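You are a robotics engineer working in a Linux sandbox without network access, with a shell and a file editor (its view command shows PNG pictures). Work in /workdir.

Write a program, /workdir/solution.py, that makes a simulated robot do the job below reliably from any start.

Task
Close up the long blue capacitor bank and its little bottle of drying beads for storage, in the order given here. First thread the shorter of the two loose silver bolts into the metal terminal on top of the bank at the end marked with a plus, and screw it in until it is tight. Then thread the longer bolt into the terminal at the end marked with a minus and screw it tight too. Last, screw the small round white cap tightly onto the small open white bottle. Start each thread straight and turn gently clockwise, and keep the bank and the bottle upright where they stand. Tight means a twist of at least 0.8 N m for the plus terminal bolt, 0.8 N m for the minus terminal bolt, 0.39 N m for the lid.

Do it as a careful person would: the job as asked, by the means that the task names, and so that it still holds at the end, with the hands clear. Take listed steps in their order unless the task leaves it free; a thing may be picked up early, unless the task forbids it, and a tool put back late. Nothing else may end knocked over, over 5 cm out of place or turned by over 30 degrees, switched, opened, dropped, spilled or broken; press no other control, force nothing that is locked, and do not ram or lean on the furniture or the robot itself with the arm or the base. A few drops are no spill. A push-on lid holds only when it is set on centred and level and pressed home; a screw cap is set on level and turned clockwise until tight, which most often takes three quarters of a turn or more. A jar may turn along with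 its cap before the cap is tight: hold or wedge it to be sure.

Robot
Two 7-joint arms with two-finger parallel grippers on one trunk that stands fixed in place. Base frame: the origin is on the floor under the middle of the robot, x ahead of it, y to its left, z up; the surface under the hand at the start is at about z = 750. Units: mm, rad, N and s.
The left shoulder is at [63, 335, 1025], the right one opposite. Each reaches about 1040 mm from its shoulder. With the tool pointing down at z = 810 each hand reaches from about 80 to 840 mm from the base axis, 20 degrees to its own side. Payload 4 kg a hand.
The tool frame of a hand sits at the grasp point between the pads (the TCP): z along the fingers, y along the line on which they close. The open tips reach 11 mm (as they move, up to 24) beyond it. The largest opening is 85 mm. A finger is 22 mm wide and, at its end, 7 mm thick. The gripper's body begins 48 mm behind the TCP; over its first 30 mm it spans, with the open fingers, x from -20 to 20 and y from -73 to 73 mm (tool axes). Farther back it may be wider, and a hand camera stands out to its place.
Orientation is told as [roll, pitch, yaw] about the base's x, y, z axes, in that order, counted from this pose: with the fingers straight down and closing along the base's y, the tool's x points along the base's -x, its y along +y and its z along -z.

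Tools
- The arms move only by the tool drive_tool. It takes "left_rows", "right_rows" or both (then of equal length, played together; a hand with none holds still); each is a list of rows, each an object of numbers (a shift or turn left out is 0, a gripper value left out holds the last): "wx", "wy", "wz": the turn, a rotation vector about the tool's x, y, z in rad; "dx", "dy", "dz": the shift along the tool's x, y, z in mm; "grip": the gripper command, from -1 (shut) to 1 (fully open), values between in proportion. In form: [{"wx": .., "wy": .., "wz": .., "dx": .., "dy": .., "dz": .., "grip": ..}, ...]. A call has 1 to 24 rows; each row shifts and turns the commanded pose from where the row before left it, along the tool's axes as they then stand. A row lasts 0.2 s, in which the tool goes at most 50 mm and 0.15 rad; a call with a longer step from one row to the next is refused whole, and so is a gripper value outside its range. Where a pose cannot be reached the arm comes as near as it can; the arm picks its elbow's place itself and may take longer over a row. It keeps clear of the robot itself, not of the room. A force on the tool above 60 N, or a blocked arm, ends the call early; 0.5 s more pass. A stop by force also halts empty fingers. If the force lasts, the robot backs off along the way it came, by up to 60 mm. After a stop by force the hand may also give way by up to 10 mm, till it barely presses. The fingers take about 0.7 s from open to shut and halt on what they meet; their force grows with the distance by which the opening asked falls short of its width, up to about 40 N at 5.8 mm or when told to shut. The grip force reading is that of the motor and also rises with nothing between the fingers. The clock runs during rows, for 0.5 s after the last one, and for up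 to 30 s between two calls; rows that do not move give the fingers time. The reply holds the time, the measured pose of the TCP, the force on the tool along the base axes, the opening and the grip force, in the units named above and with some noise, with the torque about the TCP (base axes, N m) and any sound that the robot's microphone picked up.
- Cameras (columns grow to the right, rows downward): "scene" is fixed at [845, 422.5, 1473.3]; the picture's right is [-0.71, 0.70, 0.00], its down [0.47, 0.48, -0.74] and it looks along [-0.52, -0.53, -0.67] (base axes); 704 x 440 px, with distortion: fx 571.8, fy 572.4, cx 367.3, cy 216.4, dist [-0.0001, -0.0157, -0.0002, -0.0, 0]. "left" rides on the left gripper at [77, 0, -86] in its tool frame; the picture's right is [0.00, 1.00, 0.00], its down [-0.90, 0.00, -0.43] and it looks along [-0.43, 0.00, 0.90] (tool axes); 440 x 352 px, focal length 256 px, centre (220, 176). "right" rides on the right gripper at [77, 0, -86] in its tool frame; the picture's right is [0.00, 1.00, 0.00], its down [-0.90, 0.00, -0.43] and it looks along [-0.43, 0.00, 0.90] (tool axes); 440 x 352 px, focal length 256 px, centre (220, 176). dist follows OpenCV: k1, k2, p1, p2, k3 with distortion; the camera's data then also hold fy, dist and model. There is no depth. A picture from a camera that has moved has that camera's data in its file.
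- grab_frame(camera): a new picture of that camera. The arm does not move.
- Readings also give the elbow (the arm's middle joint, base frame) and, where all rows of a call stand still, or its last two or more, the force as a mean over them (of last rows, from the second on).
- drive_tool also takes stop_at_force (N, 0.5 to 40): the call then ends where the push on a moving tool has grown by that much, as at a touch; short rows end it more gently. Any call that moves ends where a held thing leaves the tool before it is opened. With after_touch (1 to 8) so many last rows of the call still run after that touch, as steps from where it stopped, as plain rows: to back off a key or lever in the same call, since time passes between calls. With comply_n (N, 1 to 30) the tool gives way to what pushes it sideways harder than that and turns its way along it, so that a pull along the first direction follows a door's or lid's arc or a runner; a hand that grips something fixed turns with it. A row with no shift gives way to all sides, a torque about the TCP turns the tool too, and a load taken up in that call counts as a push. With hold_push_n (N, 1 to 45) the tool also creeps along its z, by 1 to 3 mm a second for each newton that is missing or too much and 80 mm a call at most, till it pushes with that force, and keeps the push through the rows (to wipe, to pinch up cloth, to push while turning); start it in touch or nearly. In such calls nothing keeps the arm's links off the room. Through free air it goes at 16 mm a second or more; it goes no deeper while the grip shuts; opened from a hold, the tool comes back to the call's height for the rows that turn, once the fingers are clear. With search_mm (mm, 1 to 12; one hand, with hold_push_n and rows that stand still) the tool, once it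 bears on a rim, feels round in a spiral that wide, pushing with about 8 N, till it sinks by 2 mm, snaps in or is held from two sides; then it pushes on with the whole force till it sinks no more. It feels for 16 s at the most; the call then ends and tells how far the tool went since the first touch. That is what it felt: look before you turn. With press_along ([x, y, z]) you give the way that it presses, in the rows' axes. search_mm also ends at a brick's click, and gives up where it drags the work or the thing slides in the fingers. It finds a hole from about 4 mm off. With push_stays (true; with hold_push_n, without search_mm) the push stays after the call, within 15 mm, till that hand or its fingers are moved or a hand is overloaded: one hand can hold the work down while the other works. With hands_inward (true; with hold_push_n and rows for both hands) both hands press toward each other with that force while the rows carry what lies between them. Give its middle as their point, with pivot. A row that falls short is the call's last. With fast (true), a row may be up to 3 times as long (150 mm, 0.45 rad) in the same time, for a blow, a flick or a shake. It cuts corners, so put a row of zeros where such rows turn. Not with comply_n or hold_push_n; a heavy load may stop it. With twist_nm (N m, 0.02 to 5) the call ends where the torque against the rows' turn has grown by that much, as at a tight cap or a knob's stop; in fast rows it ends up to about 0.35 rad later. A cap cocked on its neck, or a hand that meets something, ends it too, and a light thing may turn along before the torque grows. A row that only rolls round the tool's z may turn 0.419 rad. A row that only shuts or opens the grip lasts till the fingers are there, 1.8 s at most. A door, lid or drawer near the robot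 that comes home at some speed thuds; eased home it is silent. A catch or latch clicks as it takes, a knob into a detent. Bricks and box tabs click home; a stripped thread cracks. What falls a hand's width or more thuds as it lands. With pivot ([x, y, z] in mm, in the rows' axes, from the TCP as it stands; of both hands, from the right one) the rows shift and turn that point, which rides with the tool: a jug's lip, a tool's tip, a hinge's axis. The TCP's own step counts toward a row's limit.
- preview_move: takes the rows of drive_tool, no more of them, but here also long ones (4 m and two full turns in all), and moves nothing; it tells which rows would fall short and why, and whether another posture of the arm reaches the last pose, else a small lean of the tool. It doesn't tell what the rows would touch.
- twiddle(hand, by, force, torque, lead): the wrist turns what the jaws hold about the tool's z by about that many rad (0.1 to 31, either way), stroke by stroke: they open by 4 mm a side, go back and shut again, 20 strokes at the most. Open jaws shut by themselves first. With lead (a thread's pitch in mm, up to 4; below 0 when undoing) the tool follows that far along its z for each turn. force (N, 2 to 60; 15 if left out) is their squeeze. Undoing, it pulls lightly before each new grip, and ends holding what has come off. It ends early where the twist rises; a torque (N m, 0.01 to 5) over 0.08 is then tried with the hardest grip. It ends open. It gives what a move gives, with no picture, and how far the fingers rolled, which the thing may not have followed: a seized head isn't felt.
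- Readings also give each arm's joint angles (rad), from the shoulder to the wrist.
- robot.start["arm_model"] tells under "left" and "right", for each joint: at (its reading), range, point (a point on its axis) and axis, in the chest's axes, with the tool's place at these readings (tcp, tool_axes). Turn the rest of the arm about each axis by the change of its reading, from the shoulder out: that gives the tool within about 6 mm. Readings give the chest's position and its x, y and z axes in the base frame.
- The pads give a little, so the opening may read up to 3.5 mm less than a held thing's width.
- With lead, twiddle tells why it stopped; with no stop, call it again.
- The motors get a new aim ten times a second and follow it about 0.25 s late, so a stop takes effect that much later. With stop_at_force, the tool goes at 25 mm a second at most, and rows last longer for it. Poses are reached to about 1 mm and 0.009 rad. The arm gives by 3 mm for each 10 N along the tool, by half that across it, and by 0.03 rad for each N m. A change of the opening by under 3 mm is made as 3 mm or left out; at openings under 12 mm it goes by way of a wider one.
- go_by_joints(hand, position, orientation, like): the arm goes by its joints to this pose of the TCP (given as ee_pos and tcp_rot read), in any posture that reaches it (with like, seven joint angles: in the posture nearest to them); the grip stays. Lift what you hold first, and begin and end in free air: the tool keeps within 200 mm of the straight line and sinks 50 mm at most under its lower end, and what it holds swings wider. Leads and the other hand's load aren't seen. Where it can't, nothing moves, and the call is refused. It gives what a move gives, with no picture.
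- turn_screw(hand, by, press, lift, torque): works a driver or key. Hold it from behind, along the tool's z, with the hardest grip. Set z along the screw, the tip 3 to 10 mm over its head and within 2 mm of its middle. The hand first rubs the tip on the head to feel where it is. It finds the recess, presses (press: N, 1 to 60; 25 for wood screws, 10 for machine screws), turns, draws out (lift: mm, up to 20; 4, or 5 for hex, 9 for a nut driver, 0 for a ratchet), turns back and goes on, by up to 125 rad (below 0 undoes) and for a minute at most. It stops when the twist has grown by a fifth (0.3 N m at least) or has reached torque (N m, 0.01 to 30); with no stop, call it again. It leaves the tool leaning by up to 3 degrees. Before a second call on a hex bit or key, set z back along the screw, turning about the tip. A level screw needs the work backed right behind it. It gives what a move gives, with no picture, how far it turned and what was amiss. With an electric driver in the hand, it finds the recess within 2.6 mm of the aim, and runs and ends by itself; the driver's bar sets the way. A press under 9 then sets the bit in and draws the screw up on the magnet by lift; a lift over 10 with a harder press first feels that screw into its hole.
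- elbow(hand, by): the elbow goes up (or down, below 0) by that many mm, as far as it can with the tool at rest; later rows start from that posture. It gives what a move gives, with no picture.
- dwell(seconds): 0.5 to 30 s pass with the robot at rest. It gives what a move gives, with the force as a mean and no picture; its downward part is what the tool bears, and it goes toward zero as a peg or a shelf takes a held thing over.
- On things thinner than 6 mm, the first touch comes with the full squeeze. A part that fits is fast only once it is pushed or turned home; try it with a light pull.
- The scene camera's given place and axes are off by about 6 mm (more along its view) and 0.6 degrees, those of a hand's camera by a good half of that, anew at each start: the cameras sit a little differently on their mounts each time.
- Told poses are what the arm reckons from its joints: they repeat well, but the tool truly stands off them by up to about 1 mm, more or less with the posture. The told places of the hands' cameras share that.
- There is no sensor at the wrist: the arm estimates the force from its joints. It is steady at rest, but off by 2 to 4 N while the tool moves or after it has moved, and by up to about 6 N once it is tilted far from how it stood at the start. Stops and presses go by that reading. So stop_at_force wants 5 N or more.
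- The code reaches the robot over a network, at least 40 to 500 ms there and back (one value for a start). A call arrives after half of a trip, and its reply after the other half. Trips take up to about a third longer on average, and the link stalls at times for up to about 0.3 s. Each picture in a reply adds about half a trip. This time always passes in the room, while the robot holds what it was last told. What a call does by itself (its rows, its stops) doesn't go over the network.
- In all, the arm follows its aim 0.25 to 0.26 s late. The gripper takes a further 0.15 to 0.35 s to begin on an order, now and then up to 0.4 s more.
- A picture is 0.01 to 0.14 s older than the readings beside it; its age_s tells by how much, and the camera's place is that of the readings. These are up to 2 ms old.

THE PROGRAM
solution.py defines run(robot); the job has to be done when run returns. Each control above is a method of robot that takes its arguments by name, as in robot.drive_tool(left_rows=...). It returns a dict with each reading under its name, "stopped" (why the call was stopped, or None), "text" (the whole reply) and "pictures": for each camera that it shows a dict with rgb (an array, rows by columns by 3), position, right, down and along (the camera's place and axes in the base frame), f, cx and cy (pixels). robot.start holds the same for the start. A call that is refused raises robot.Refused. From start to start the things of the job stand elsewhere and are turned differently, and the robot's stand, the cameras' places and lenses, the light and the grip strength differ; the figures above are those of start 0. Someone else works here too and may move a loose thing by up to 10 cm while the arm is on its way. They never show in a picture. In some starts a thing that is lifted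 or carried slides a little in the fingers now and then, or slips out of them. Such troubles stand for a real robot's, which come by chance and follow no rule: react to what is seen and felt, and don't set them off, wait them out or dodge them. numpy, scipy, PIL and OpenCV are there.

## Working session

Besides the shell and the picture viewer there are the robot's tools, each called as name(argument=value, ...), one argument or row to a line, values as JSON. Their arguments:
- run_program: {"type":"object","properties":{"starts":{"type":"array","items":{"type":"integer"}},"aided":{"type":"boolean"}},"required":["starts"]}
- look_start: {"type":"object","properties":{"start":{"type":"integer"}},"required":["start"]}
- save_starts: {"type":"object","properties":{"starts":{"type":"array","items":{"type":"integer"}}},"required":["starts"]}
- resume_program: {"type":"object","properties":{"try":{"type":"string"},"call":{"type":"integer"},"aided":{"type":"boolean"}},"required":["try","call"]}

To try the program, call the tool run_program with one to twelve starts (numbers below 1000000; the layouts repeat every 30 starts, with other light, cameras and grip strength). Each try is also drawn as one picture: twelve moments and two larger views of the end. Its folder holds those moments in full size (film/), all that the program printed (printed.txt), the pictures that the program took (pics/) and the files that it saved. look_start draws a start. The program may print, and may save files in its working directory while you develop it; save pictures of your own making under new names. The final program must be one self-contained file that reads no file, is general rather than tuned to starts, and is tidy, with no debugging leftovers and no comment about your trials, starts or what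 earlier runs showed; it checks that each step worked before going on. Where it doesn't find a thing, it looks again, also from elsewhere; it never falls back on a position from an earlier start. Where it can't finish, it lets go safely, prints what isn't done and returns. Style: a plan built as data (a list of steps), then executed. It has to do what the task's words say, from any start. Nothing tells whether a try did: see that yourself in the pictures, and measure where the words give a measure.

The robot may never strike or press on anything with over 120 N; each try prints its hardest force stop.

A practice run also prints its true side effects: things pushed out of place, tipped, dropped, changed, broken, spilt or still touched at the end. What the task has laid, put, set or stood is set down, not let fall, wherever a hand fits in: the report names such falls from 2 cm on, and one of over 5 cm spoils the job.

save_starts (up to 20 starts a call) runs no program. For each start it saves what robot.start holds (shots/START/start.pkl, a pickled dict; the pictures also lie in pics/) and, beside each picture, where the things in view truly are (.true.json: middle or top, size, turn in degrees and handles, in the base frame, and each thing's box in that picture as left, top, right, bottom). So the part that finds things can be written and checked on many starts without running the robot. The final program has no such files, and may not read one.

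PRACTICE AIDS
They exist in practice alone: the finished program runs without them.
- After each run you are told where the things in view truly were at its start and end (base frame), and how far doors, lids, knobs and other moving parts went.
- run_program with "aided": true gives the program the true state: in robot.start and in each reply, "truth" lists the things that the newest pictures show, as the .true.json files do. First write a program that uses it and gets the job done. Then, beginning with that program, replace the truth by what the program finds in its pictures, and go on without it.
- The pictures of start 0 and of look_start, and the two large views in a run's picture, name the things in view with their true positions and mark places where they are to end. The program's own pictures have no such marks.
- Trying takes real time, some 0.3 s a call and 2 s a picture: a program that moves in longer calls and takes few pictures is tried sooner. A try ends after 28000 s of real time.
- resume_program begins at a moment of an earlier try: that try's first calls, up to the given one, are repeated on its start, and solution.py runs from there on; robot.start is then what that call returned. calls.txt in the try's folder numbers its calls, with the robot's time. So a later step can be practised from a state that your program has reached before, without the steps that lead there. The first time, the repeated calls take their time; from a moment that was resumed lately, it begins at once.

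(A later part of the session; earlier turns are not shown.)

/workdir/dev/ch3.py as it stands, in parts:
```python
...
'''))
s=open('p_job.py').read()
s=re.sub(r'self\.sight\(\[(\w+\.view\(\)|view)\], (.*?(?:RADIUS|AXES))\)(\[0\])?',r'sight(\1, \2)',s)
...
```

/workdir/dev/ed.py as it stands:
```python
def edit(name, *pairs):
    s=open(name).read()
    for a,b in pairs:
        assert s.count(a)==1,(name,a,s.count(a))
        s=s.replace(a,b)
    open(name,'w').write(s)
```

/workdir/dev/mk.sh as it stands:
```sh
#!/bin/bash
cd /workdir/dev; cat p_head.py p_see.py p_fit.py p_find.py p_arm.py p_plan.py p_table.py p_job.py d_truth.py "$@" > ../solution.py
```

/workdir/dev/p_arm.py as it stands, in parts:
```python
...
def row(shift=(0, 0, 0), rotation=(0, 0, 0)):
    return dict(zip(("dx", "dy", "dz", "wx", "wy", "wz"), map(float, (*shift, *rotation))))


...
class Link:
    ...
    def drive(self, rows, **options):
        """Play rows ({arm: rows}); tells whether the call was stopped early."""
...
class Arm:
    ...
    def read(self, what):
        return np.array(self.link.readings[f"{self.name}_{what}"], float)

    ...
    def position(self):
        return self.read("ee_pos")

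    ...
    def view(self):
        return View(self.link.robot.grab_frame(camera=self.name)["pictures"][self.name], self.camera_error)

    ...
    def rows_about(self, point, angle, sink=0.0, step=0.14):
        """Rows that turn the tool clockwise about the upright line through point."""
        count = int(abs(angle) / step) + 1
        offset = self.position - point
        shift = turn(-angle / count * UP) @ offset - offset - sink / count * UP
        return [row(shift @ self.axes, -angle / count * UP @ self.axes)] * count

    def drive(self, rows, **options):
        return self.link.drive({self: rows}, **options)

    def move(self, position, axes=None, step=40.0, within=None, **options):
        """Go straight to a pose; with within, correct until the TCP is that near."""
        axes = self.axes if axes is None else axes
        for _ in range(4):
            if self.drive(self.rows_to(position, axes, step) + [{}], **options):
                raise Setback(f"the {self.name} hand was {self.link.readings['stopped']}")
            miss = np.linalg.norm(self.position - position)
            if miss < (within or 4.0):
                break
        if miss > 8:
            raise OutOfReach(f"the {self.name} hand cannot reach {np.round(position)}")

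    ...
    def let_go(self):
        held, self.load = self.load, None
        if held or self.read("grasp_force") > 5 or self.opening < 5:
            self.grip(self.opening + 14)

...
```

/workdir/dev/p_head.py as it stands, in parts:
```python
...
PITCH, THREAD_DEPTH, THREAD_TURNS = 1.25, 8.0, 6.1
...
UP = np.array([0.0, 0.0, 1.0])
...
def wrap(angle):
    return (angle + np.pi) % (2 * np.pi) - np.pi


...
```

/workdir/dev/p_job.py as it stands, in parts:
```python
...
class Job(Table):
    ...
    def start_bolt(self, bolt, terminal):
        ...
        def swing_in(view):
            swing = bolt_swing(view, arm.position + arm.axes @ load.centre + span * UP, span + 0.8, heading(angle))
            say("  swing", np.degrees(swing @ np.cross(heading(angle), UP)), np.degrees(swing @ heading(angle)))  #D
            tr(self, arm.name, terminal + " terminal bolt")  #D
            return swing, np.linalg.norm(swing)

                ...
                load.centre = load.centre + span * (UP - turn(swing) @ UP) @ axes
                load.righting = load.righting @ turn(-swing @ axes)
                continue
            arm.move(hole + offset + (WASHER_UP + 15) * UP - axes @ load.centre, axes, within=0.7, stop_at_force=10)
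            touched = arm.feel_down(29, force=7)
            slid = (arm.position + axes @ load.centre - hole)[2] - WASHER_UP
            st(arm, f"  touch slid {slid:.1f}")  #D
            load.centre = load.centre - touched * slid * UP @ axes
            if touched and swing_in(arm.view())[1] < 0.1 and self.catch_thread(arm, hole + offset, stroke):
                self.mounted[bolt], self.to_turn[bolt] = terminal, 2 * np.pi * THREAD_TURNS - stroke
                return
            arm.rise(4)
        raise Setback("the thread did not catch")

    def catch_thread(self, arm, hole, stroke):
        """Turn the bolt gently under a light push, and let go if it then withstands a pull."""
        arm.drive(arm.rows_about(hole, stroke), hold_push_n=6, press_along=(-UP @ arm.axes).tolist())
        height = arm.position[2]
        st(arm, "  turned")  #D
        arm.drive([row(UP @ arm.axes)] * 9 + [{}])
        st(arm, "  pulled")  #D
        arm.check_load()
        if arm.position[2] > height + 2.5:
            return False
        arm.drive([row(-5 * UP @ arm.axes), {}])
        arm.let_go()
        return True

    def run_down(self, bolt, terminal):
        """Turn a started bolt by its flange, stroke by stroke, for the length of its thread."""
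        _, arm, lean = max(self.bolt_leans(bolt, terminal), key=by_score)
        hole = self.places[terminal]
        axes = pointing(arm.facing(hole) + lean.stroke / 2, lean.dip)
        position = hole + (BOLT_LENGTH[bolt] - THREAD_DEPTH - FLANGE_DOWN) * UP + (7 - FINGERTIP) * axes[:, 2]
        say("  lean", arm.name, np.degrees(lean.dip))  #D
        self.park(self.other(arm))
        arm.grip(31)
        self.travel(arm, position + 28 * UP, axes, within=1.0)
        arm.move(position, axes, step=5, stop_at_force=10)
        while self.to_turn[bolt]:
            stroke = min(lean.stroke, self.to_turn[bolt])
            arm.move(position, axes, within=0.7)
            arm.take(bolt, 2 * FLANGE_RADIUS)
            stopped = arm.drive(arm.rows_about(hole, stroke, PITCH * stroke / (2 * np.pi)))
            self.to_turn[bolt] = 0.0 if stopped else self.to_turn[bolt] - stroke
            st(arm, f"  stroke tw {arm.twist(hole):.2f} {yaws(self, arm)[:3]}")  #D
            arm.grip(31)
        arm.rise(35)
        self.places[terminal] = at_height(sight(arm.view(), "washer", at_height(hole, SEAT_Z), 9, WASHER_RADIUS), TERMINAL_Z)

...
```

run_program(
  starts=[192,193,195,196,212,217],
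  aided=true,
)

```text
start 192: the program ran to its end; ended at 317 s after 178 calls; force stops 0; side effects: none; picture: runs/047_start192/film.png
truly, at the start (base frame, mm): supercapacitor bank middle [528.0, -23.0, 821.0], turned 122.0 degrees; silica gel bottle middle [464.0, 424.0, 782.0], turned 163.0 degrees; plus terminal bolt middle [330.0, -130.0, 776.0], turned 90.0 degrees; minus terminal bolt middle [330.0, 30.0, 784.0], turned 90.0 degrees; plus terminal nut middle [330.0, -130.0, 765.0], turned to 90.0 degrees (shut 0.0, open 7862.0); plus terminal washer middle [330.0, -130.0, 758.0], slid to -0.2 (shut 0.0, open 27.0); minus terminal nut middle [330.0, 30.0, 765.0], turned to 90.0 degrees (shut 0.0, open 12470.0); minus terminal washer middle [330.0, 30.0, 758.0], slid to -0.2 (shut 0.0, open 43.0)
truly, at the end (base frame, mm): supercapacitor bank middle [529.0, -17.0, 821.0], turned 123.0 degrees; silica gel bottle middle [464.0, 424.0, 782.0], turned 163.0 degrees; minus terminal bolt middle [436.0, 122.0, 926.0], turned 17.0 degrees; minus terminal nut middle [436.0, 122.0, 907.0], turned to 90.0 degrees (shut 0.0, open 12470.0); minus spring washer middle [436.0, 122.0, 903.0], slid to 0.3 (shut 0.0, open 44.0); minus terminal washer middle [436.0, 122.0, 901.0], slid to -0.2 (shut 0.0, open 43.0); lid middle [320.0, 170.0, 756.0], turned 90.0 degrees; black box lid middle [576.0, -534.0, 813.0], turned 105.0 degrees; insulating tape middle [570.0, 200.0, 759.0], turned 90.0 degrees; disc case lid middle [578.0, -540.0, 760.0], turned to -0.0 degrees (shut 0.0, open 175.0); nine-volt battery middle [680.0, 165.0, 774.0], turned 100.0 degrees; clear disc case middle [578.0, -540.0, 754.0], turned 105.0 degrees; plus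 terminal bolt middle [615.0, -150.0, 918.0], turned -14.0 degrees; plus terminal nut middle [615.0, -150.0, 907.0], turned to 89.5 degrees (shut 0.0, open 7862.0); plus spring washer middle [615.0, -150.0, 903.0], slid to 0.3 (shut 0.0, open 28.0); plus terminal washer middle [615.0, -150.0, 901.0], slid to -0.2 (shut 0.0, open 27.0)
truly, parts that move: plus terminal nut turns from 0 (shut) to 7862 (open) degrees: 90 at the start, 89.3 to 92.7 on the way, 89.5 at the end; plus terminal washer slides from 0 (shut) to 27 (open) mm: -0.2 at the start, -0.2 to -0.2 on the way, -0.2 at the end; minus terminal nut turns from 0 (shut) to 12470 (open) degrees: 90 at the start, 90 to 90 on the way, 90 at the end; minus terminal washer slides from 0 (shut) to 43 (open) mm: -0.2 at the start, -0.2 to 0 on the way, -0.2 at the end; disc case lid turns from 0 (shut) to 175 (open) degrees: -0 at the start, -0 to -0 on the way, -0 at the end; power strip switch turns from -11 (shut) to 11 (open) degrees: -11 at the start, -11 to -11 on the way, -11 at the end; black probe-end clip lever turns from 0 (shut) to 38 (open) degrees: 3.1 at the start, 3.1 to 3.1 on the way, 3.1 at the end; multimeter hold button slides from 0 (shut) to 2 (open) mm: -0 at the start, -0 to -0 on the way, -0 at the end

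start 193: the program ran to its end; ended at 293 s after 168 calls; force stops 0; side effects: none; picture: runs/047_start193/film.png
truly, at the start (base frame, mm): supercapacitor bank middle [501.0, -180.0, 821.0], turned -1.0 degrees; silica gel bottle middle [306.0, 13.0, 782.0], turned -57.0 degrees; plus terminal bolt middle [380.0, -280.0, 776.0], turned 90.0 degrees; plus terminal nut middle [380.0, -280.0, 765.0], turned to 90.0 degrees (shut 0.0, open 7862.0); lid middle [370.0, 20.0, 756.0], turned 90.0 degrees; plus terminal washer middle [380.0, -280.0, 758.0], slid to -0.2 (shut 0.0, open 27.0); minus terminal bolt middle [380.0, -120.0, 784.0], turned 90.0 degrees; insulating tape middle [620.0, 50.0, 759.0], turned 90.0 degrees; minus terminal nut middle [380.0, -120.0, 765.0], turned to 90.0 degrees (shut 0.0, open 12470.0); minus terminal washer middle [380.0, -120.0, 758.0], slid to -0.2 (shut 0.0, open 43.0)
truly, at the end (base frame, mm): supercapacitor bank middle [499.0, -181.0, 821.0], turned -1.0 degrees; silica gel bottle middle [306.0, 13.0, 782.0], turned -57.0 degrees; minus terminal bolt middle [666.0, -185.0, 926.0], turned 129.0 degrees; minus terminal nut middle [666.0, -185.0, 907.0], turned to 90.0 degrees (shut 0.0, open 12470.0); minus spring washer middle [666.0, -185.0, 903.0], slid to 0.3 (shut 0.0, open 44.0); minus terminal washer middle [666.0, -185.0, 901.0], slid to -0.2 (shut 0.0, open 43.0); multimeter range dial middle [806.0, -337.0, 784.0], turned to 54.0 degrees (shut 0.0, open 180.0); multimeter middle [790.0, -335.0, 766.0], turned 83.0 degrees; nine-volt battery middle [730.0, 15.0, 774.0], turned 100.0 degrees; black clip lead middle [863.0, -243.0, 752.0]; pen pot middle [595.0, 470.0, 799.0], turned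 90.0 degrees; insulating tape middle [620.0, 50.0, 759.0], turned 90.0 degrees; nine-volt battery middle [718.0, 65.0, 774.0], turned 75.0 degrees; black probe-end clip lever middle [758.0, -431.0, 761.0], turned to 3.1 degrees (shut 0.0, open 38.0); test lamp middle [850.0, 50.0, 771.0], turned 82.0 degrees; black test probe middle [728.0, -493.0, 756.0], turned 57.0 degrees
truly, parts that move: plus terminal nut turns from 0 (shut) to 7862 (open) degrees: 90 at the start, 90 to 90 on the way, 90 at the end; plus terminal washer slides from 0 (shut) to 27 (open) mm: -0.2 at the start, -0.2 to -0.2 on the way, -0.2 at the end; minus terminal nut turns from 0 (shut) to 12470 (open) degrees: 90 at the start, 90 to 90 on the way, 90 at the end; minus terminal washer slides from 0 (shut) to 43 (open) mm: -0.2 at the start, -0.2 to 0 on the way, -0.2 at the end; disc case lid turns from 0 (shut) to 175 (open) degrees: -0 at the start, -0 to -0 on the way, -0 at the end; red probe-end clip lever turns from 0 (shut) to 38 (open) degrees: 3.4 at the start, 3.4 to 3.4 on the way, 3.4 at the end; black probe-end clip lever turns from 0 (shut) to 38 (open) degrees: 3.1 at the start, 3.1 to 3.1 on the way, 3.1 at the end; multimeter range dial turns from 0 (shut) to 180 (open) degrees: 54 at the start, 54 to 54 on the way, 54 at the end

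start 195: the program ran to its end; ended at 233 s after 132 calls; force stops 0; side effects: plus bolt tipped; picture: runs/047_start195/film.png
truly, at the start (base frame, mm): supercapacitor bank middle [558.0, -123.0, 821.0], turned -72.0 degrees; silica gel bottle middle [338.0, 441.0, 782.0], turned -24.0 degrees; minus terminal bolt middle [330.0, -20.0, 784.0], turned 90.0 degrees; plus terminal bolt middle [330.0, -180.0, 776.0], turned 90.0 degrees; plus terminal nut middle [330.0, -180.0, 765.0], turned to 90.0 degrees (shut 0.0, open 7862.0); minus terminal nut middle [330.0, -20.0, 765.0], turned to 90.0 degrees (shut 0.0, open 12470.0); plus terminal washer middle [330.0, -180.0, 758.0], slid to -0.2 (shut 0.0, open 27.0); minus terminal washer middle [330.0, -20.0, 758.0], slid to -0.2 (shut 0.0, open 43.0); lid middle [320.0, 120.0, 756.0], turned 90.0 degrees; steel parts dish middle [600.0, 345.0, 771.0], turned 90.0 degrees; insulating tape middle [570.0, 150.0, 759.0], turned 90.0 degrees
truly, at the end (base frame, mm): supercapacitor bank middle [558.0, -123.0, 821.0], turned -72.0 degrees; silica gel bottle middle [338.0, 441.0, 782.0], turned -24.0 degrees; minus terminal bolt middle [611.0, -282.0, 926.0], turned -41.0 degrees; minus terminal nut middle [611.0, -282.0, 907.0], turned to 90.0 degrees (shut 0.0, open 12470.0); minus spring washer middle [611.0, -282.0, 903.0], slid to 0.3 (shut 0.0, open 44.0); minus terminal washer middle [611.0, -282.0, 901.0], slid to -0.2 (shut 0.0, open 43.0); multimeter hold button middle [723.0, -257.0, 781.0], slid to -0.0 (shut 0.0, open 2.0); black probe-end clip lever middle [708.0, -331.0, 761.0], turned to 3.1 degrees (shut 0.0, open 38.0); multimeter range dial middle [756.0, -237.0, 784.0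], turned to 54.0 degrees (shut 0.0, open 180.0); black probe-end clip middle [709.0, -328.0, 755.0], turned -101.0 degrees; multimeter middle [739.0, -235.0, 766.0], turned 83.0 degrees; black test probe middle [678.0, -393.0, 756.0], turned 57.0 degrees; red probe-end clip lever middle [724.0, -383.0, 764.0], turned to 3.4 degrees (shut 0.0, open 38.0); red banana plug middle [796.0, -251.0, 783.0], turned 83.0 degrees; red probe-end clip middle [727.0, -380.0, 758.0], turned -95.0 degrees; black banana plug middle [799.0, -232.0, 783.0], turned 83.0 degrees
truly, parts that move: plus terminal nut turns from 0 (shut) to 7862 (open) degrees: 90 at the start, 90 to 90 on the way, 90 at the end; minus terminal nut turns from 0 (shut) to 12470 (open) degrees: 90 at the start, 90 to 90 on the way, 90 at the end; plus terminal washer slides from 0 (shut) to 27 (open) mm: -0.2 at the start, -0.2 to 0 on the way, -0 at the end; minus terminal washer slides from 0 (shut) to 43 (open) mm: -0.2 at the start, -0.2 to -0.2 on the way, -0.2 at the end; disc case lid turns from 0 (shut) to 175 (open) degrees: -0 at the start, -0 to -0 on the way, -0 at the end; red probe-end clip lever turns from 0 (shut) to 38 (open) degrees: 3.4 at the start, 3.4 to 3.4 on the way, 3.4 at the end; black probe-end clip lever turns from 0 (shut) to 38 (open) degrees: 3.1 at the start, 3.1 to 3.1 on the way, 3.1 at the end; multimeter range dial turns from 0 (shut) to 180 (open) degrees: 54 at the start, 54 to 54 on the way, 54 at the end

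start 196: the program ran to its end; ended at 286 s after 157 calls; force stops 0; side effects: none; picture: runs/047_start196/film.png
truly, at the start (base frame, mm): supercapacitor bank middle [589.0, -72.0, 821.0], turned -87.0 degrees; silica gel bottle middle [461.0, 497.0, 782.0], turned -72.0 degrees; black box lid middle [626.0, -534.0, 813.0], turned 105.0 degrees; black storage box middle [626.0, -534.0, 789.0], turned 105.0 degrees; disc case lid middle [628.0, -540.0, 760.0], turned to -0.0 degrees (shut 0.0, open 175.0); clear disc case middle [628.0, -540.0, 754.0], turned 105.0 degrees; blank disc middle [713.0, -671.0, 811.0], turned -150.0 degrees; blank disc middle [713.0, -670.0, 809.0], turned 170.0 degrees; blank disc middle [713.0, -670.0, 807.0], turned 90.0 degrees; shrink-wrapped pack of blank discs middle [714.0, -671.0, 782.0], turned 90.0 degrees; offcut of white wire middle [694.0, -719.0, 778.0]; disc spindle middle [714.0, -671.0, 804.0], turned 90.0 degrees; black test probe middle [728.0, -343.0, 756.0], turned 57.0 degrees; red test probe middle [772.0, -403.0, 758.0], turned 89.0 degrees; black probe lead middle [772.0, -393.0, 754.0]; power strip switch middle [823.0, -578.0, 767.0], turned to -11.0 degrees (shut -11.0, open 11.0)
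truly, at the end (base frame, mm): supercapacitor bank middle [589.0, -73.0, 821.0], turned -87.0 degrees; silica gel bottle middle [461.0, 497.0, 782.0], turned -72.0 degrees; minus terminal bolt middle [598.0, -239.0, 926.0], turned -40.0 degrees; minus terminal nut middle [598.0, -239.0, 907.0], turned to 90.0 degrees (shut 0.0, open 12470.0); minus spring washer middle [598.0, -239.0, 903.0], slid to 0.3 (shut 0.0, open 44.0); minus terminal washer middle [598.0, -239.0, 901.0], slid to -0.2 (shut 0.0, open 43.0); multimeter hold button middle [773.0, -207.0, 781.0], slid to -0.0 (shut 0.0, open 2.0); black probe-end clip lever middle [758.0, -281.0, 761.0], turned to 3.1 degrees (shut 0.0, open 38.0); black test probe middle [728.0, -343.0, 756.0], turned 57.0 degrees; black probe-end clip middle [759.0, -278.0, 755.0], turned -101.0 degrees; multimeter range dial middle [806.0, -187.0, 784.0], turned to 54.0 degrees (shut 0.0, open 180.0); multimeter middle [789.0, -185.0, 766.0], turned 83.0 degrees; red probe-end clip lever middle [774.0, -333.0, 764.0], turned to 3.4 degrees (shut 0.0, open 38.0); red probe-end clip middle [777.0, -330.0, 758.0], turned -95.0 degrees; pen pot middle [595.0, 620.0, 799.0], turned 90.0 degrees; red banana plug middle [846.0, -201.0, 783.0], turned 83.0 degrees
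truly, parts that move: disc case lid turns from 0 (shut) to 175 (open) degrees: -0 at the start, -0 to -0 on the way, -0 at the end; power strip switch turns from -11 (shut) to 11 (open) degrees: -11 at the start, -11 to -11 on the way, -11 at the end; minus terminal washer slides from 0 (shut) to 43 (open) mm: -0.2 at the start, -0.2 to 0 on the way, -0.2 at the end; minus terminal nut turns from 0 (shut) to 12470 (open) degrees: 90 at the start, 90 to 90 on the way, 90 at the end; plus terminal nut turns from 0 (shut) to 7862 (open) degrees: 90 at the start, 90 to 90 on the way, 90 at the end; plus terminal washer slides from 0 (shut) to 27 (open) mm: -0.2 at the start, -0.2 to -0.2 on the way, -0.2 at the end; black probe-end clip lever turns from 0 (shut) to 38 (open) degrees: 3.1 at the start, 3.1 to 3.1 on the way, 3.1 at the end; red probe-end clip lever turns from 0 (shut) to 38 (open) degrees: 3.4 at the start, 3.4 to 3.4 on the way, 3.4 at the end

start 212: the program ran to its end; ended at 229 s after 128 calls; force stops 0; side effects: plus bolt tipped; plus bolt on the floor; picture: runs/047_start212/film.png
truly, at the start (base frame, mm): supercapacitor bank middle [536.0, -39.0, 821.0], turned -104.0 degrees; silica gel bottle middle [547.0, 227.0, 782.0], turned -113.0 degrees; plus terminal bolt middle [430.0, -130.0, 776.0], turned 90.0 degrees; plus terminal nut middle [430.0, -130.0, 765.0], turned to 90.0 degrees (shut 0.0, open 7862.0); plus terminal washer middle [430.0, -130.0, 758.0], slid to -0.2 (shut 0.0, open 27.0); lid middle [420.0, 170.0, 756.0], turned 90.0 degrees; minus terminal bolt middle [430.0, 30.0, 784.0], turned 90.0 degrees; minus terminal nut middle [430.0, 30.0, 765.0], turned to 90.0 degrees (shut 0.0, open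 12470.0); minus terminal washer middle [430.0, 30.0, 758.0], slid to -0.2 (shut 0.0, open 43.0); insulating tape middle [670.0, 200.0, 759.0], turned 90.0 degrees; steel parts dish middle [700.0, 395.0, 771.0], turned 90.0 degrees
truly, at the end (base frame, mm): supercapacitor bank middle [536.0, -39.0, 821.0], turned -104.0 degrees; silica gel bottle middle [547.0, 227.0, 782.0], turned -113.0 degrees; minus terminal bolt middle [496.0, -201.0, 926.0], turned -19.0 degrees; minus terminal nut middle [496.0, -201.0, 907.0], turned to 90.0 degrees (shut 0.0, open 12470.0); minus spring washer middle [496.0, -201.0, 903.0], slid to 0.3 (shut 0.0, open 44.0); minus terminal washer middle [496.0, -201.0, 901.0], slid to -0.2 (shut 0.0, open 43.0); multimeter hold button middle [823.0, -207.0, 781.0], slid to -0.0 (shut 0.0, open 2.0); black test probe middle [778.0, -343.0, 756.0], turned 57.0 degrees; black probe-end clip lever middle [808.0, -281.0, 761.0], turned to 3.1 degrees (shut 0.0, open 38.0); black probe-end clip middle [809.0, -278.0, 755.0], turned -101.0 degrees; multimeter middle [840.0, -185.0, 766.0], turned 83.0 degrees; multimeter range dial middle [856.0, -187.0, 784.0], turned to 54.0 degrees (shut 0.0, open 180.0); black box lid middle [676.0, -534.0, 813.0], turned 105.0 degrees; red probe-end clip lever middle [825.0, -333.0, 764.0], turned to 3.4 degrees (shut 0.0, open 38.0); red probe-end clip middle [827.0, -330.0, 758.0], turned -95.0 degrees; black storage box middle [676.0, -534.0, 789.0], turned 105.0 degrees
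truly, parts that move: plus terminal nut turns from 0 (shut) to 7862 (open) degrees: 90 at the start, 90 to 90 on the way, 90 at the end; plus terminal washer slides from 0 (shut) to 27 (open) mm: -0.2 at the start, -0.2 to -0.2 on the way, -0.2 at the end; minus terminal nut turns from 0 (shut) to 12470 (open) degrees: 90 at the start, 90 to 90 on the way, 90 at the end; minus terminal washer slides from 0 (shut) to 43 (open) mm: -0.2 at the start, -0.2 to -0.2 on the way, -0.2 at the end; disc case lid turns from 0 (shut) to 175 (open) degrees: -0 at the start, -0 to -0 on the way, -0 at the end; black probe-end clip lever turns from 0 (shut) to 38 (open) degrees: 3.1 at the start, 3.1 to 3.1 on the way, 3.1 at the end; multimeter hold button slides from 0 (shut) to 2 (open) mm: -0 at the start, -0 to -0 on the way, -0 at the end; multimeter range dial turns from 0 (shut) to 180 (open) degrees: 54 at the start, 54 to 54 on the way, 54 at the end

start 217: the program ran to its end; ended at 303 s after 179 calls; force stops 0; side effects: none; picture: runs/047_start217/film.png
truly, at the start (base frame, mm): supercapacitor bank middle [513.0, -166.0, 821.0], turned -176.0 degrees; silica gel bottle middle [303.0, 324.0, 782.0], turned 157.0 degrees; plus terminal bolt middle [380.0, -230.0, 776.0], turned 90.0 degrees; minus terminal bolt middle [380.0, -70.0, 784.0], turned 90.0 degrees; plus terminal washer middle [380.0, -230.0, 758.0], slid to -0.2 (shut 0.0, open 27.0); minus terminal nut middle [380.0, -70.0, 765.0], turned to 90.0 degrees (shut 0.0, open 12470.0); minus terminal washer middle [380.0, -70.0, 758.0], slid to -0.2 (shut 0.0, open 43.0); lid middle [370.0, 70.0, 756.0], turned 90.0 degrees; insulating tape middle [620.0, 100.0, 759.0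], turned 90.0 degrees; steel parts dish middle [650.0, 295.0, 771.0], turned 90.0 degrees
truly, at the end (base frame, mm): supercapacitor bank middle [525.0, -181.0, 821.0], turned -171.0 degrees; silica gel bottle middle [303.0, 324.0, 782.0], turned 157.0 degrees; black box lid middle [626.0, -634.0, 813.0], turned 105.0 degrees; pen pot middle [595.0, 520.0, 799.0], turned 90.0 degrees; black storage box middle [626.0, -634.0, 789.0], turned 105.0 degrees; disc case lid middle [628.0, -640.0, 760.0], turned to -0.0 degrees (shut 0.0, open 175.0); clear disc case middle [628.0, -640.0, 754.0], turned 105.0 degrees; blank disc middle [714.0, -770.0, 811.0], turned -150.0 degrees; blank disc middle [714.0, -770.0, 809.0], turned 170.0 degrees; blank disc middle [714.0, -770.0, 807.0], turned 90.0 degrees; shrink-wrapped pack of blank discs middle [714.0, -770.0, 782.0], turned 90.0 degrees; black test probe middle [728.0, -443.0, 756.0], turned 57.0 degrees; offcut of white wire middle [695.0, -818.0, 778.0]; disc spindle middle [714.0, -770.0, 804.0], turned 90.0 degrees; yellow duster middle [752.0, 487.0, 751.0], its own corners [[855.0, 387.0, 751.0], [854.0, 584.0, 751.0], [656.0, 584.0, 751.0], [657.0, 387.0, 752.0]], 100% lying open; red test probe middle [773.0, -502.0, 758.0], turned 89.0 degrees
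truly, parts that move: plus terminal washer slides from 0 (shut) to 27 (open) mm: -0.2 at the start, -0.2 to -0.2 on the way, -0.2 at the end; minus terminal nut turns from 0 (shut) to 12470 (open) degrees: 90 at the start, 90 to 90 on the way, 90 at the end; minus terminal washer slides from 0 (shut) to 43 (open) mm: -0.2 at the start, -0.2 to 0 on the way, -0.2 at the end; disc case lid turns from 0 (shut) to 175 (open) degrees: -0 at the start, -0 to -0 on the way, -0 at the end; black probe-end clip lever turns from 0 (shut) to 38 (open) degrees: 3.1 at the start, 3.1 to 3.1 on the way, 3.1 at the end; multimeter range dial turns from 0 (shut) to 180 (open) degrees: 54 at the start, 54 to 54 on the way, 54 at the end; red probe-end clip lever turns from 0 (shut) to 38 (open) degrees: 3.4 at the start, 3.4 to 3.4 on the way, 3.4 at the end; plus terminal nut turns from 0 (shut) to 7862 (open) degrees: 90 at the start, 90 to 90 on the way, 90 at the end
```

```bash
cd /workdir/runs; cat > ../dev/kk.sh <<'E'
for d in /workdir/runs/$1_start*; do echo; echo == $d | sed 's/.*runs.//'; grep -E "pushed|swing|truth (plus|minus)|touch slid|SETBACK|pulled" $d/log.txt | awk '/pushed/{printf "\npush %s:",$2} /swing/{printf " (%.0f,%.0f",$2,$3} /truth/{printf " T%s)",$NF} /touch slid/{printf " slid %s",$3} /pulled/{printf " PULL"} /SETBACK/{printf " %s",substr($0,1,80)}'; done
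E
sh ../dev/kk.sh 047
```

```text
047_start192

push 7.93: T11) (-11,-0 T12) slid 1.2 (-1,-4 T11) PULL (-11,-3 T8) (0,0 T4) slid -4.1 (0,-0 T0) PULL
push 17.98: T17) (-18,-1 T17) slid -6.3 (2,4 T16) PULL (-16,-2 T17) (0,1 T1) slid 5.7 (3,-4 T3) PULL (7,5 T10) (0,0 T1) slid 1.8 (-0,0 T0) PULL
047_start193

push -10.35: T15) (9,-0 T15) slid -1.1 (15,0 T16) (10,-0 T15) (5,-0 T5) (1,0 T1) slid 1.0 (-2,-1 T0) PULL
push -17.12: T15) (15,-0 T16) slid -6.4 (11,8 T17) (16,-0 T16) (-0,-1 T1) slid 6.0 (-1,0 T0) PULL
047_start195
 SETBACK the right hand was stopped in row 6 (right hand): the held thing left th
push -12.36: T11) (12,6 T12) slid -0.3 (11,6 T12) (11,8 T13) (-3,-0 T1) slid 0.3 (-0,1 T0) PULL
047_start196

push 9.8: T11) (-15,-1 T12) slid -0.2 (-13,1 T11) (-15,-0 T11) (1,1 T4) slid 0.4 (-2,0 T0) PULL
push 17.86: T17) (-19,3 T17) slid -6.4 (2,1 T17) PULL (-15,1 T18) (-2,0 T3) slid 6.0 (0,0 T0) PULL
047_start212
 SETBACK the left hand was stopped in row 5 (left hand): the held thing left the 
push 8.93: T9) (-10,-1 T9) slid 0.7 (-10,-0 T9) (-10,-0 T9) (0,0 T1) slid 0.8 (-1,0 T0) PULL
047_start217

push 9.53: T17) (-11,-3 T17) slid 5.2 (26,5 T13) (-12,-3 T13) (0,-0 T3) slid 0.6 (0,0 T0) PULL
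push 16.68: T15) (-18,-0 T15) slid -5.7 (2,-2 T15) PULL (-12,-1 T13) (0,-0 T2) slid 7.9 (0,-1 T0) PULL SETBACK the terminal is not where it was
```

```bash
cd /workdir/runs; tail -12 047_start217/log.txt | cut -c1-200; tail -16 047_start217/trace.txt | cut -c1-190; for s in 195 212; do grep -B4 -m1 "held thing" 047_start$s/trace.txt | cut -c1-190; done
```

```text
  swing -11.92 -1.38
      truth minus terminal bolt [368.0, -213.0, 964.0] 154.0 13
  sight terminal [348.19, -176.62, 893.0] off [-0.08, -0.08] 1.0
  swing 0.0 -0.46
      truth minus terminal bolt [369.0, -212.0, 962.0] 154.0 2
  touch slid 7.9 [347.1, -176.2, 955.3] yaw [-1.6, 12.09, -61.65] F [-1.2, -0.8, -0.4] T [0.2, -0.27, 0.01] 16.8 stopped in row 7 (ri []
  swing 0.0 -0.92
      truth minus terminal bolt [347.0, -176.0, 927.0] 153.0 0
  turned [348.0, -176.3, 955.0] yaw [-1.72, 12.32, -144.79] F [-4.8, -1.7, 5.2] T [0.06, -0.22, 0.03] 16.8  ['right hand out of reach, approached as far as the arm can: row 11 (row 11: joint 5, 7 at i
  pulled [349.2, -177.1, 958.1] yaw [-1.78, 12.38, -144.79] F [2.3, -1.2, -21.4] T [0.34, -0.25, -0.02] 16.8  []
  sight terminal [352.87, -184.86, 893.0] off [4.68, -8.24] 0.04
SETBACK the terminal is not where it was
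256.1 drive r 2 [347.8, -175.7, 962.5] [-2, 12, -62] [-0.6, 0.4, -1.2, 1.9, -3.0, -1.1, -1.7] el [192, -427, 1413] F [0.2, 0.0, -2.1] 16.8  
258.2 drive r 24 [347.1, -176.2, 955.3] [-2, 12, -62] [-0.6, 0.5, -1.3, 2.0, -2.8, -1.1, -1.9] el [219, -460, 1392] F [-1.2, -0.8, -0.4] 16.8 stopped in row 7 (right hand): the force on the 
261.3 drive r 23 [348.0, -176.3, 955.0] [-2, 12, -145] [-0.6, 0.1, -1.1, 2.2, -3.1, -0.7, -3.0] el [87, -359, 1444] F [-4.8, -1.7, 5.2] 16.8  ['right hand out of reach, approached as far as 
263.9 drive r 10 [349.2, -177.1, 958.1] [-2, 12, -145] [-0.7, 0.1, -1.2, 2.2, -3.1, -0.7, -3.1] el [89, -368, 1443] F [2.3, -1.2, -21.4] 16.8  
264.9 drive r 2 [350.0, -176.8, 961.8] [-2, 12, -145] [-0.8, 0.1, -1.3, 2.1, -3.0, -0.7, -3.1] el [87, -370, 1443] F [2.0, 0.1, -21.0] 16.8  
266.0 drive r 2 [347.9, -176.1, 989.2] [-2, 12, -145] [-1.1, 0.1, -1.6, 2.1, -3.1, -0.9, -3.1] el [70, -372, 1444] F [1.4, 0.7, -21.1] 16.8  
269.0 drive r 12 [368.1, -210.9, 988.5] [-1, 12, -62] [-0.8, 0.7, -1.6, 1.9, -2.6, -1.3, -2.1] el [247, -531, 1344] F [-5.1, -0.8, -16.2] 16.8  
274.6 drive r 24 [376.8, -118.6, 994.1] [-8, -7, 128] [-0.3, 1.2, -2.1, 1.9, -2.1, -1.7, 0.5] el [419, -466, 1197] F [-0.7, -1.1, -2.2] 16.8  
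278.0 drive r 14 [381.8, -68.5, 994.5] [-1, 12, -131] [-0.2, 1.1, -2.0, 1.8, -2.0, -1.7, 2.2] el [433, -409, 1204] F [-2.3, -1.0, -1.4] 16.8  
279.0 drive r 2 [381.0, -69.5, 989.6] [-1, 12, -131] [-0.2, 1.2, -2.0, 1.9, -2.0, -1.7, 2.2] el [434, -410, 1200] F [0.9, -0.8, -1.5] 16.8  
280.6 drive r 5 [380.6, -68.6, 833.9] [-1, 12, -131] [-0.2, 1.4, -1.8, 2.1, -1.6, -1.6, 2.0] el [466, -410, 1100] F [-0.3, 0.1, -1.4] 16.8  
283.8 drive r 24 [381.0, -68.9, 819.5] [-1, 12, -131] [-0.2, 1.4, -1.7, 2.1, -1.6, -1.5, 2.0] el [467, -411, 1093] F [-2.3, 0.1, -1.3] 16.8 stopped in row 13 (right hand): the force on the t
285.4 drive r 3 [381.0, -68.9, 819.5] [-1, 12, -131] [-0.2, 1.4, -1.7, 2.1, -1.6, -1.5, 2.0] el [467, -411, 1093] F [-2.3, -0.2, -1.4] 30.4  
286.8 drive r 4 [380.8, -68.4, 928.9] [-1, 12, -131] [-0.2, 1.2, -1.9, 2.0, -1.9, -1.6, 2.1] el [447, -413, 1168] F [0.2, 0.7, -0.6] 30.4  
290.4 drive r 15 [481.8, -585.2, 1060.9] [0, 0, 150] [-1.2, 0.9, -1.6, 1.2, -2.2, -1.8, 2.5] el [181, -633, 1291] F [-1.2, -0.4, -1.6] 30.4  
303.0 go_by r 0 [480.1, -585.5, 1060.3] [0, 0, 149] [-0.5, 0.4, 0.0, 1.2, -0.0, 1.4, 0.0] el [210, -426, 1406] F [0.0, -1.1, -2.7] 30.4  
130.0 drive r 2 [329.8, -180.9, 794.7] [0, 0, -150] [0.4, 0.5, -0.1, 2.3, 0.2, 0.4, -0.2] el [244, -260, 1397] F [0.4, -0.8, 1.2] 34.3  
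131.9 drive r 3 [329.8, -180.8, 794.7] [0, 0, -150] [0.4, 0.5, -0.1, 2.3, 0.2, 0.4, -0.2] el [244, -260, 1397] F [0.4, -0.8, 1.3] 16.7  
133.4 drive r 4 [329.7, -180.7, 819.9] [0, 0, -150] [0.4, 0.4, -0.2, 2.3, 0.2, 0.5, -0.1] el [221, -275, 1410] F [2.8, -1.4, 0.4] 16.7  
135.1 drive r 5 [329.4, -181.2, 973.5] [0, 0, -150] [0.3, 0.1, -0.2, 2.0, 0.0, 1.0, -0.0] el [100, -325, 1444] F [0.5, -1.8, -0.2] 16.7  
136.8 drive r 14 [411.1, -96.9, 973.9] [0, 0, -107] [0.3, 0.4, -0.4, 1.7, 0.1, 1.1, 0.5] el [203, -289, 1418] F [-0.7, -2.4, 0.1] 0.0 stopped in row 6 (right hand): the held thing left the t
133.0 drive l 2 [431.1, -129.6, 794.0] [0, 34, 128] [1.2, 0.8, 0.4, 2.0, 0.9, -0.3, -1.1] el [180, 60, 1325] F [-1.2, -1.6, -2.3] 34.7  
134.1 drive l 2 [430.3, -129.0, 795.0] [0, 34, 128] [1.2, 0.8, 0.4, 2.0, 0.9, -0.3, -1.1] el [180, 61, 1326] F [-1.8, -2.1, -2.3] 34.7  
136.0 drive l 3 [429.9, -129.1, 794.8] [1, 34, 129] [1.2, 0.8, 0.4, 2.0, 1.0, -0.3, -1.1] el [182, 63, 1326] F [-0.4, -2.2, -2.2] 16.7  
137.5 drive l 4 [429.5, -129.6, 819.9] [1, 34, 129] [1.1, 0.7, 0.3, 2.0, 1.0, -0.2, -1.1] el [189, 92, 1347] F [-1.9, -2.1, -3.4] 16.7  
139.5 drive l 5 [429.7, -129.8, 973.2] [0, 34, 129] [0.4, 0.5, -0.7, 1.8, 0.8, 0.5, -0.7] el [245, 262, 1397] F [-1.4, -1.9, -2.9] 0.0 stopped in row 5 (left hand): the held thing left the t
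```

```bash
cd /workdir/runs; grep -l "out of reach" 04[0-7]_*/log.txt | tr '\n' ' '; echo; grep -h "out of reach" 04[0-7]_*/log.txt | cut -c1-12 | sort | uniq -c; awk '$3=="r"' 047_start217/trace.txt | cut -c1-130 | awk '{t=$1+0; if (t>175 && t<225) print}' | cut -c1-120
```

```text
047_start217/log.txt 
      2   turned [34
177.3 drive r 15 [672.4, -156.6, 942.7] [-4, 47, 133] [0.3, 0.8, -0.6, 1.4, -1.8, -1.3, 1.0] el [355, -235, 1310] F [-5.
179.9 drive r 10 [672.4, -156.6, 942.7] [-4, 47, 133] [0.3, 0.8, -0.6, 1.4, -1.8, -1.3, 1.0] el [354, -236, 1310] F [-2.
180.9 drive r 2 [672.4, -156.6, 942.7] [-4, 47, 133] [0.3, 0.8, -0.6, 1.4, -1.8, -1.3, 1.0] el [354, -236, 1310] F [-3.3
182.9 drive r 3 [672.3, -156.7, 942.7] [-4, 47, 133] [0.3, 0.8, -0.6, 1.4, -1.8, -1.3, 1.0] el [354, -235, 1310] F [1.0,
184.3 drive r 4 [674.5, -158.0, 961.5] [-4, 47, 133] [0.3, 0.8, -0.6, 1.4, -1.8, -1.3, 1.1] el [349, -239, 1317] F [0.9,
185.3 drive r 2 [674.5, -157.6, 980.4] [-4, 47, 133] [0.3, 0.8, -0.6, 1.4, -1.9, -1.3, 1.1] el [342, -242, 1325] F [1.3,
187.9 drive r 10 [490.6, -63.6, 979.9] [0, 0, -176] [-0.0, 0.8, -1.1, 1.4, -2.5, -1.4, 2.1] el [347, -340, 1332] F [-0.7
188.9 drive r 2 [490.9, -62.6, 953.5] [0, 0, -176] [-0.0, 0.8, -1.1, 1.4, -2.4, -1.4, 2.1] el [357, -341, 1323] F [-1.1,
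194.4 drive r 24 [269.0, -77.6, 953.6] [0, 0, 4] [0.4, 0.2, -0.5, 2.0, -3.0, -1.0, -0.9] el [134, -303, 1438] F [-0.5, -
195.8 drive r 3 [269.1, -77.6, 953.5] [0, 0, 4] [0.4, 0.2, -0.5, 2.0, -3.0, -1.0, -0.9] el [135, -303, 1438] F [-0.6, -0
200.0 drive r 18 [379.7, -69.9, 927.8] [0, 0, -131] [0.6, 0.4, -0.2, 1.8, -3.1, -1.0, -3.0] el [197, -251, 1415] F [-1.2
201.2 drive r 3 [379.4, -70.9, 881.9] [0, 0, -131] [0.6, 0.5, -0.2, 1.9, -3.0, -0.8, -3.1] el [218, -237, 1404] F [-0.5,
202.4 drive r 2 [381.3, -69.6, 849.3] [0, 0, -131] [0.6, 0.5, -0.2, 1.9, -3.0, -0.7, -3.1] el [236, -224, 1392] F [0.1, 
203.4 drive r 2 [381.4, -69.6, 849.7] [0, 0, -131] [0.6, 0.5, -0.2, 1.9, -3.0, -0.7, -3.1] el [236, -224, 1392] F [0.1, 
204.4 drive r 2 [380.9, -68.7, 849.6] [0, 0, -131] [0.6, 0.5, -0.2, 1.9, -3.0, -0.7, -3.1] el [237, -222, 1391] F [-0.3,
205.4 drive r 2 [380.6, -70.9, 849.1] [0, 0, -131] [0.6, 0.5, -0.2, 1.9, -3.0, -0.7, -3.1] el [236, -225, 1392] F [0.7, 
207.9 drive r 9 [380.2, -70.3, 810.9] [0, 0, -131] [0.6, 0.6, -0.1, 1.9, -3.0, -0.6, -3.1] el [257, -207, 1376] F [-0.7,
208.9 drive r 2 [381.1, -69.4, 809.9] [0, 0, -130] [0.6, 0.6, -0.1, 1.9, -3.0, -0.6, -3.1] el [259, -205, 1374] F [-0.7,
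209.9 drive r 2 [381.1, -69.2, 811.6] [0, 0, -131] [0.6, 0.6, -0.1, 1.9, -3.0, -0.6, -3.1] el [253, -203, 1376] F [-2.1,
210.9 drive r 2 [380.3, -70.1, 810.0] [0, 0, -131] [0.6, 0.6, -0.1, 1.9, -3.0, -0.6, -3.1] el [257, -204, 1375] F [0.3, 
212.5 drive r 3 [380.4, -70.1, 810.1] [0, 0, -131] [0.6, 0.6, -0.1, 1.9, -3.0, -0.6, -3.1] el [257, -204, 1375] F [0.5, 
213.9 drive r 4 [380.9, -70.1, 834.9] [0, 0, -131] [0.6, 0.5, -0.1, 1.9, -3.0, -0.7, -3.1] el [243, -215, 1386] F [-0.1,
215.5 drive r 5 [381.0, -70.9, 990.1] [0, 0, -131] [0.5, 0.3, -0.2, 1.7, -3.1, -1.2, -3.0] el [177, -273, 1425] F [0.0, 
218.1 drive r 10 [354.8, -194.0, 988.2] [0, 0, -62] [-0.1, 0.1, -0.6, 1.9, -3.1, -1.1, -1.6] el [116, -340, 1442] F [0.1
219.1 drive r 2 [354.9, -193.7, 975.8] [0, 0, -61] [-0.1, 0.2, -0.6, 2.0, -3.0, -1.1, -1.6] el [124, -340, 1441] F [-0.4
223.9 drive r 24 [355.5, -194.0, 948.2] [0, 0, -61] [-0.0, 0.2, -0.5, 2.0, -3.0, -1.0, -1.6] el [142, -339, 1437] F [-0.
224.9 drive r 2 [355.1, -194.3, 949.2] [0, 0, -61] [-0.0, 0.2, -0.5, 2.0, -3.0, -1.0, -1.6] el [141, -339, 1438] F [-0.3
```

```bash
cd /workdir/dev; python - <<'E'
from ed import edit
edit('p_arm.py',("""    def move(self, position, axes=None""","""    def turn_about(self, point, angle, sink=0.0, **options):
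        \"\"\"Turn clockwise about the upright line through point; gives how far the hand got.\"\"\"
        before = self.angle
        self.drive(self.rows_about(point, angle, sink), **options)
        return wrap(before - self.angle - angle / 2) + angle / 2

    def move(self, position, axes=None"""))
edit('p_job.py',("""            if touched and swing_in(arm.view())[1] < 0.1 and self.catch_thread(arm, hole + offset, stroke):
                self.mounted[bolt], self.to_turn[bolt] = terminal, 2 * np.pi * THREAD_TURNS - stroke
                return
""","""            if touched and swing_in(arm.view())[1] < 0.1:
                turned = arm.turn_about(hole + offset, stroke, hold_push_n=6, press_along=(-UP @ arm.axes).tolist())
                if self.thread_holds(arm):
                    arm.let_go()
                    self.mounted[bolt], self.to_turn[bolt] = terminal, 2 * np.pi * THREAD_TURNS - turned
                    return
"""),
("""    def catch_thread(self, arm, hole, stroke):
        \"\"\"Turn the bolt gently under a light push, and let go if it then withstands a pull.\"\"\"
        arm.drive(arm.rows_about(hole, stroke), hold_push_n=6, press_along=(-UP @ arm.axes).tolist())
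""","""    def thread_holds(self, arm):
        \"\"\"Pull lightly on the held bolt: it has caught if it resists rather than rises.\"\"\"
"""),
("""        if arm.position[2] > height + 2.5:
            return False
        arm.drive([row(-5 * UP @ arm.axes), {}])
        arm.let_go()
        return True
""","""        if arm.position[2] - height + 0.25 * arm.read("contact_force")[2] > 2.5:
            return False
        arm.drive([row(-5 * UP @ arm.axes), {}])
        return True
"""),
("""        while self.to_turn[bolt]:
            stroke = min(lean.stroke, self.to_turn[bolt])
""","""        while self.to_turn[bolt] > 0.1:
            stroke = min(lean.stroke, self.to_turn[bolt])
"""),
("""            stopped = arm.drive(arm.rows_about(hole, stroke, PITCH * stroke / (2 * np.pi)))
            self.to_turn[bolt] = 0.0 if stopped else self.to_turn[bolt] - stroke
""","""            turned = arm.turn_about(hole, stroke, PITCH * stroke / (2 * np.pi))
            self.to_turn[bolt] = 0.0 if turned < stroke / 4 else self.to_turn[bolt] - turned
"""))
E
cat t16.py | head -70; grep -h "pulled" ../runs/04[0-7]_*/log.txt | wc -l; ls *.pkl
```

```text
from ident import *
import time, multiprocessing as mp
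NAMES={'short bolt':'plus terminal bolt','long bolt':'minus terminal bolt'}
def one(s):
    D=ident(s); out=[]
    for n,tn in NAMES.items():
        t=D['T2'].get(tn)
        if not t: out.append(f'{s} {n} unseen'); continue
        p=np.array(t['centre']); L=BOLT_LENGTH[n]; vs=D['survey2']
        t0=time.time()
        if p[2]<850 and t['tilt']>20:
            found=sorted((lying_match(vs,np.array([x,y,0.]),L,60) for x in range(240,860,120) for y in range(-420,620,120)),key=by_score,reverse=True)
            close=[v for m,_,v in D['close2'] if m==n][0]
            c=[lying_match(close,p,l,10,np.arange(72)*np.pi/36) for l in (52,68)]
            out.append(f"{s} {n} lying {p.round()} yaw {t['yaw']} {[(round(float(a),2),int(apart(b,p))) for a,b,_ in found[:5]]} t {time.time()-t0:.0f} close {[(round(float(a),2),(b-p).round(1).tolist(),round(float(np.degrees(bearing(x))))) for a,b,x in c]}")
        elif p[2]>850:
            P=D['places']
            def m(q):
                if t['tilt']<20: return bolt_match(vs,at_height(q,BANK_TOP+L/2),[UP],L,25)
                h,ax=lying(L,np.arange(24)*np.pi/12); return bolt_match(vs,at_height(q,h+140),ax,L,25)
            found=sorted((m(q) for q in np.linspace(P['plus'],P['minus'],8)),key=by_score,reverse=True)
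            out.append(f"{s} {n} bank tilt {t['tilt']} {p.round()} {[(round(float(a),2),int(apart(b,p))) for a,b,_ in found[:5]]} t {time.time()-t0:.0f}")
    return out
if __name__=='__main__':
    for o in mp.Pool(4).imap(one,STARTS): print(*o,sep='\n')
70
bot.pkl
held.pkl
```

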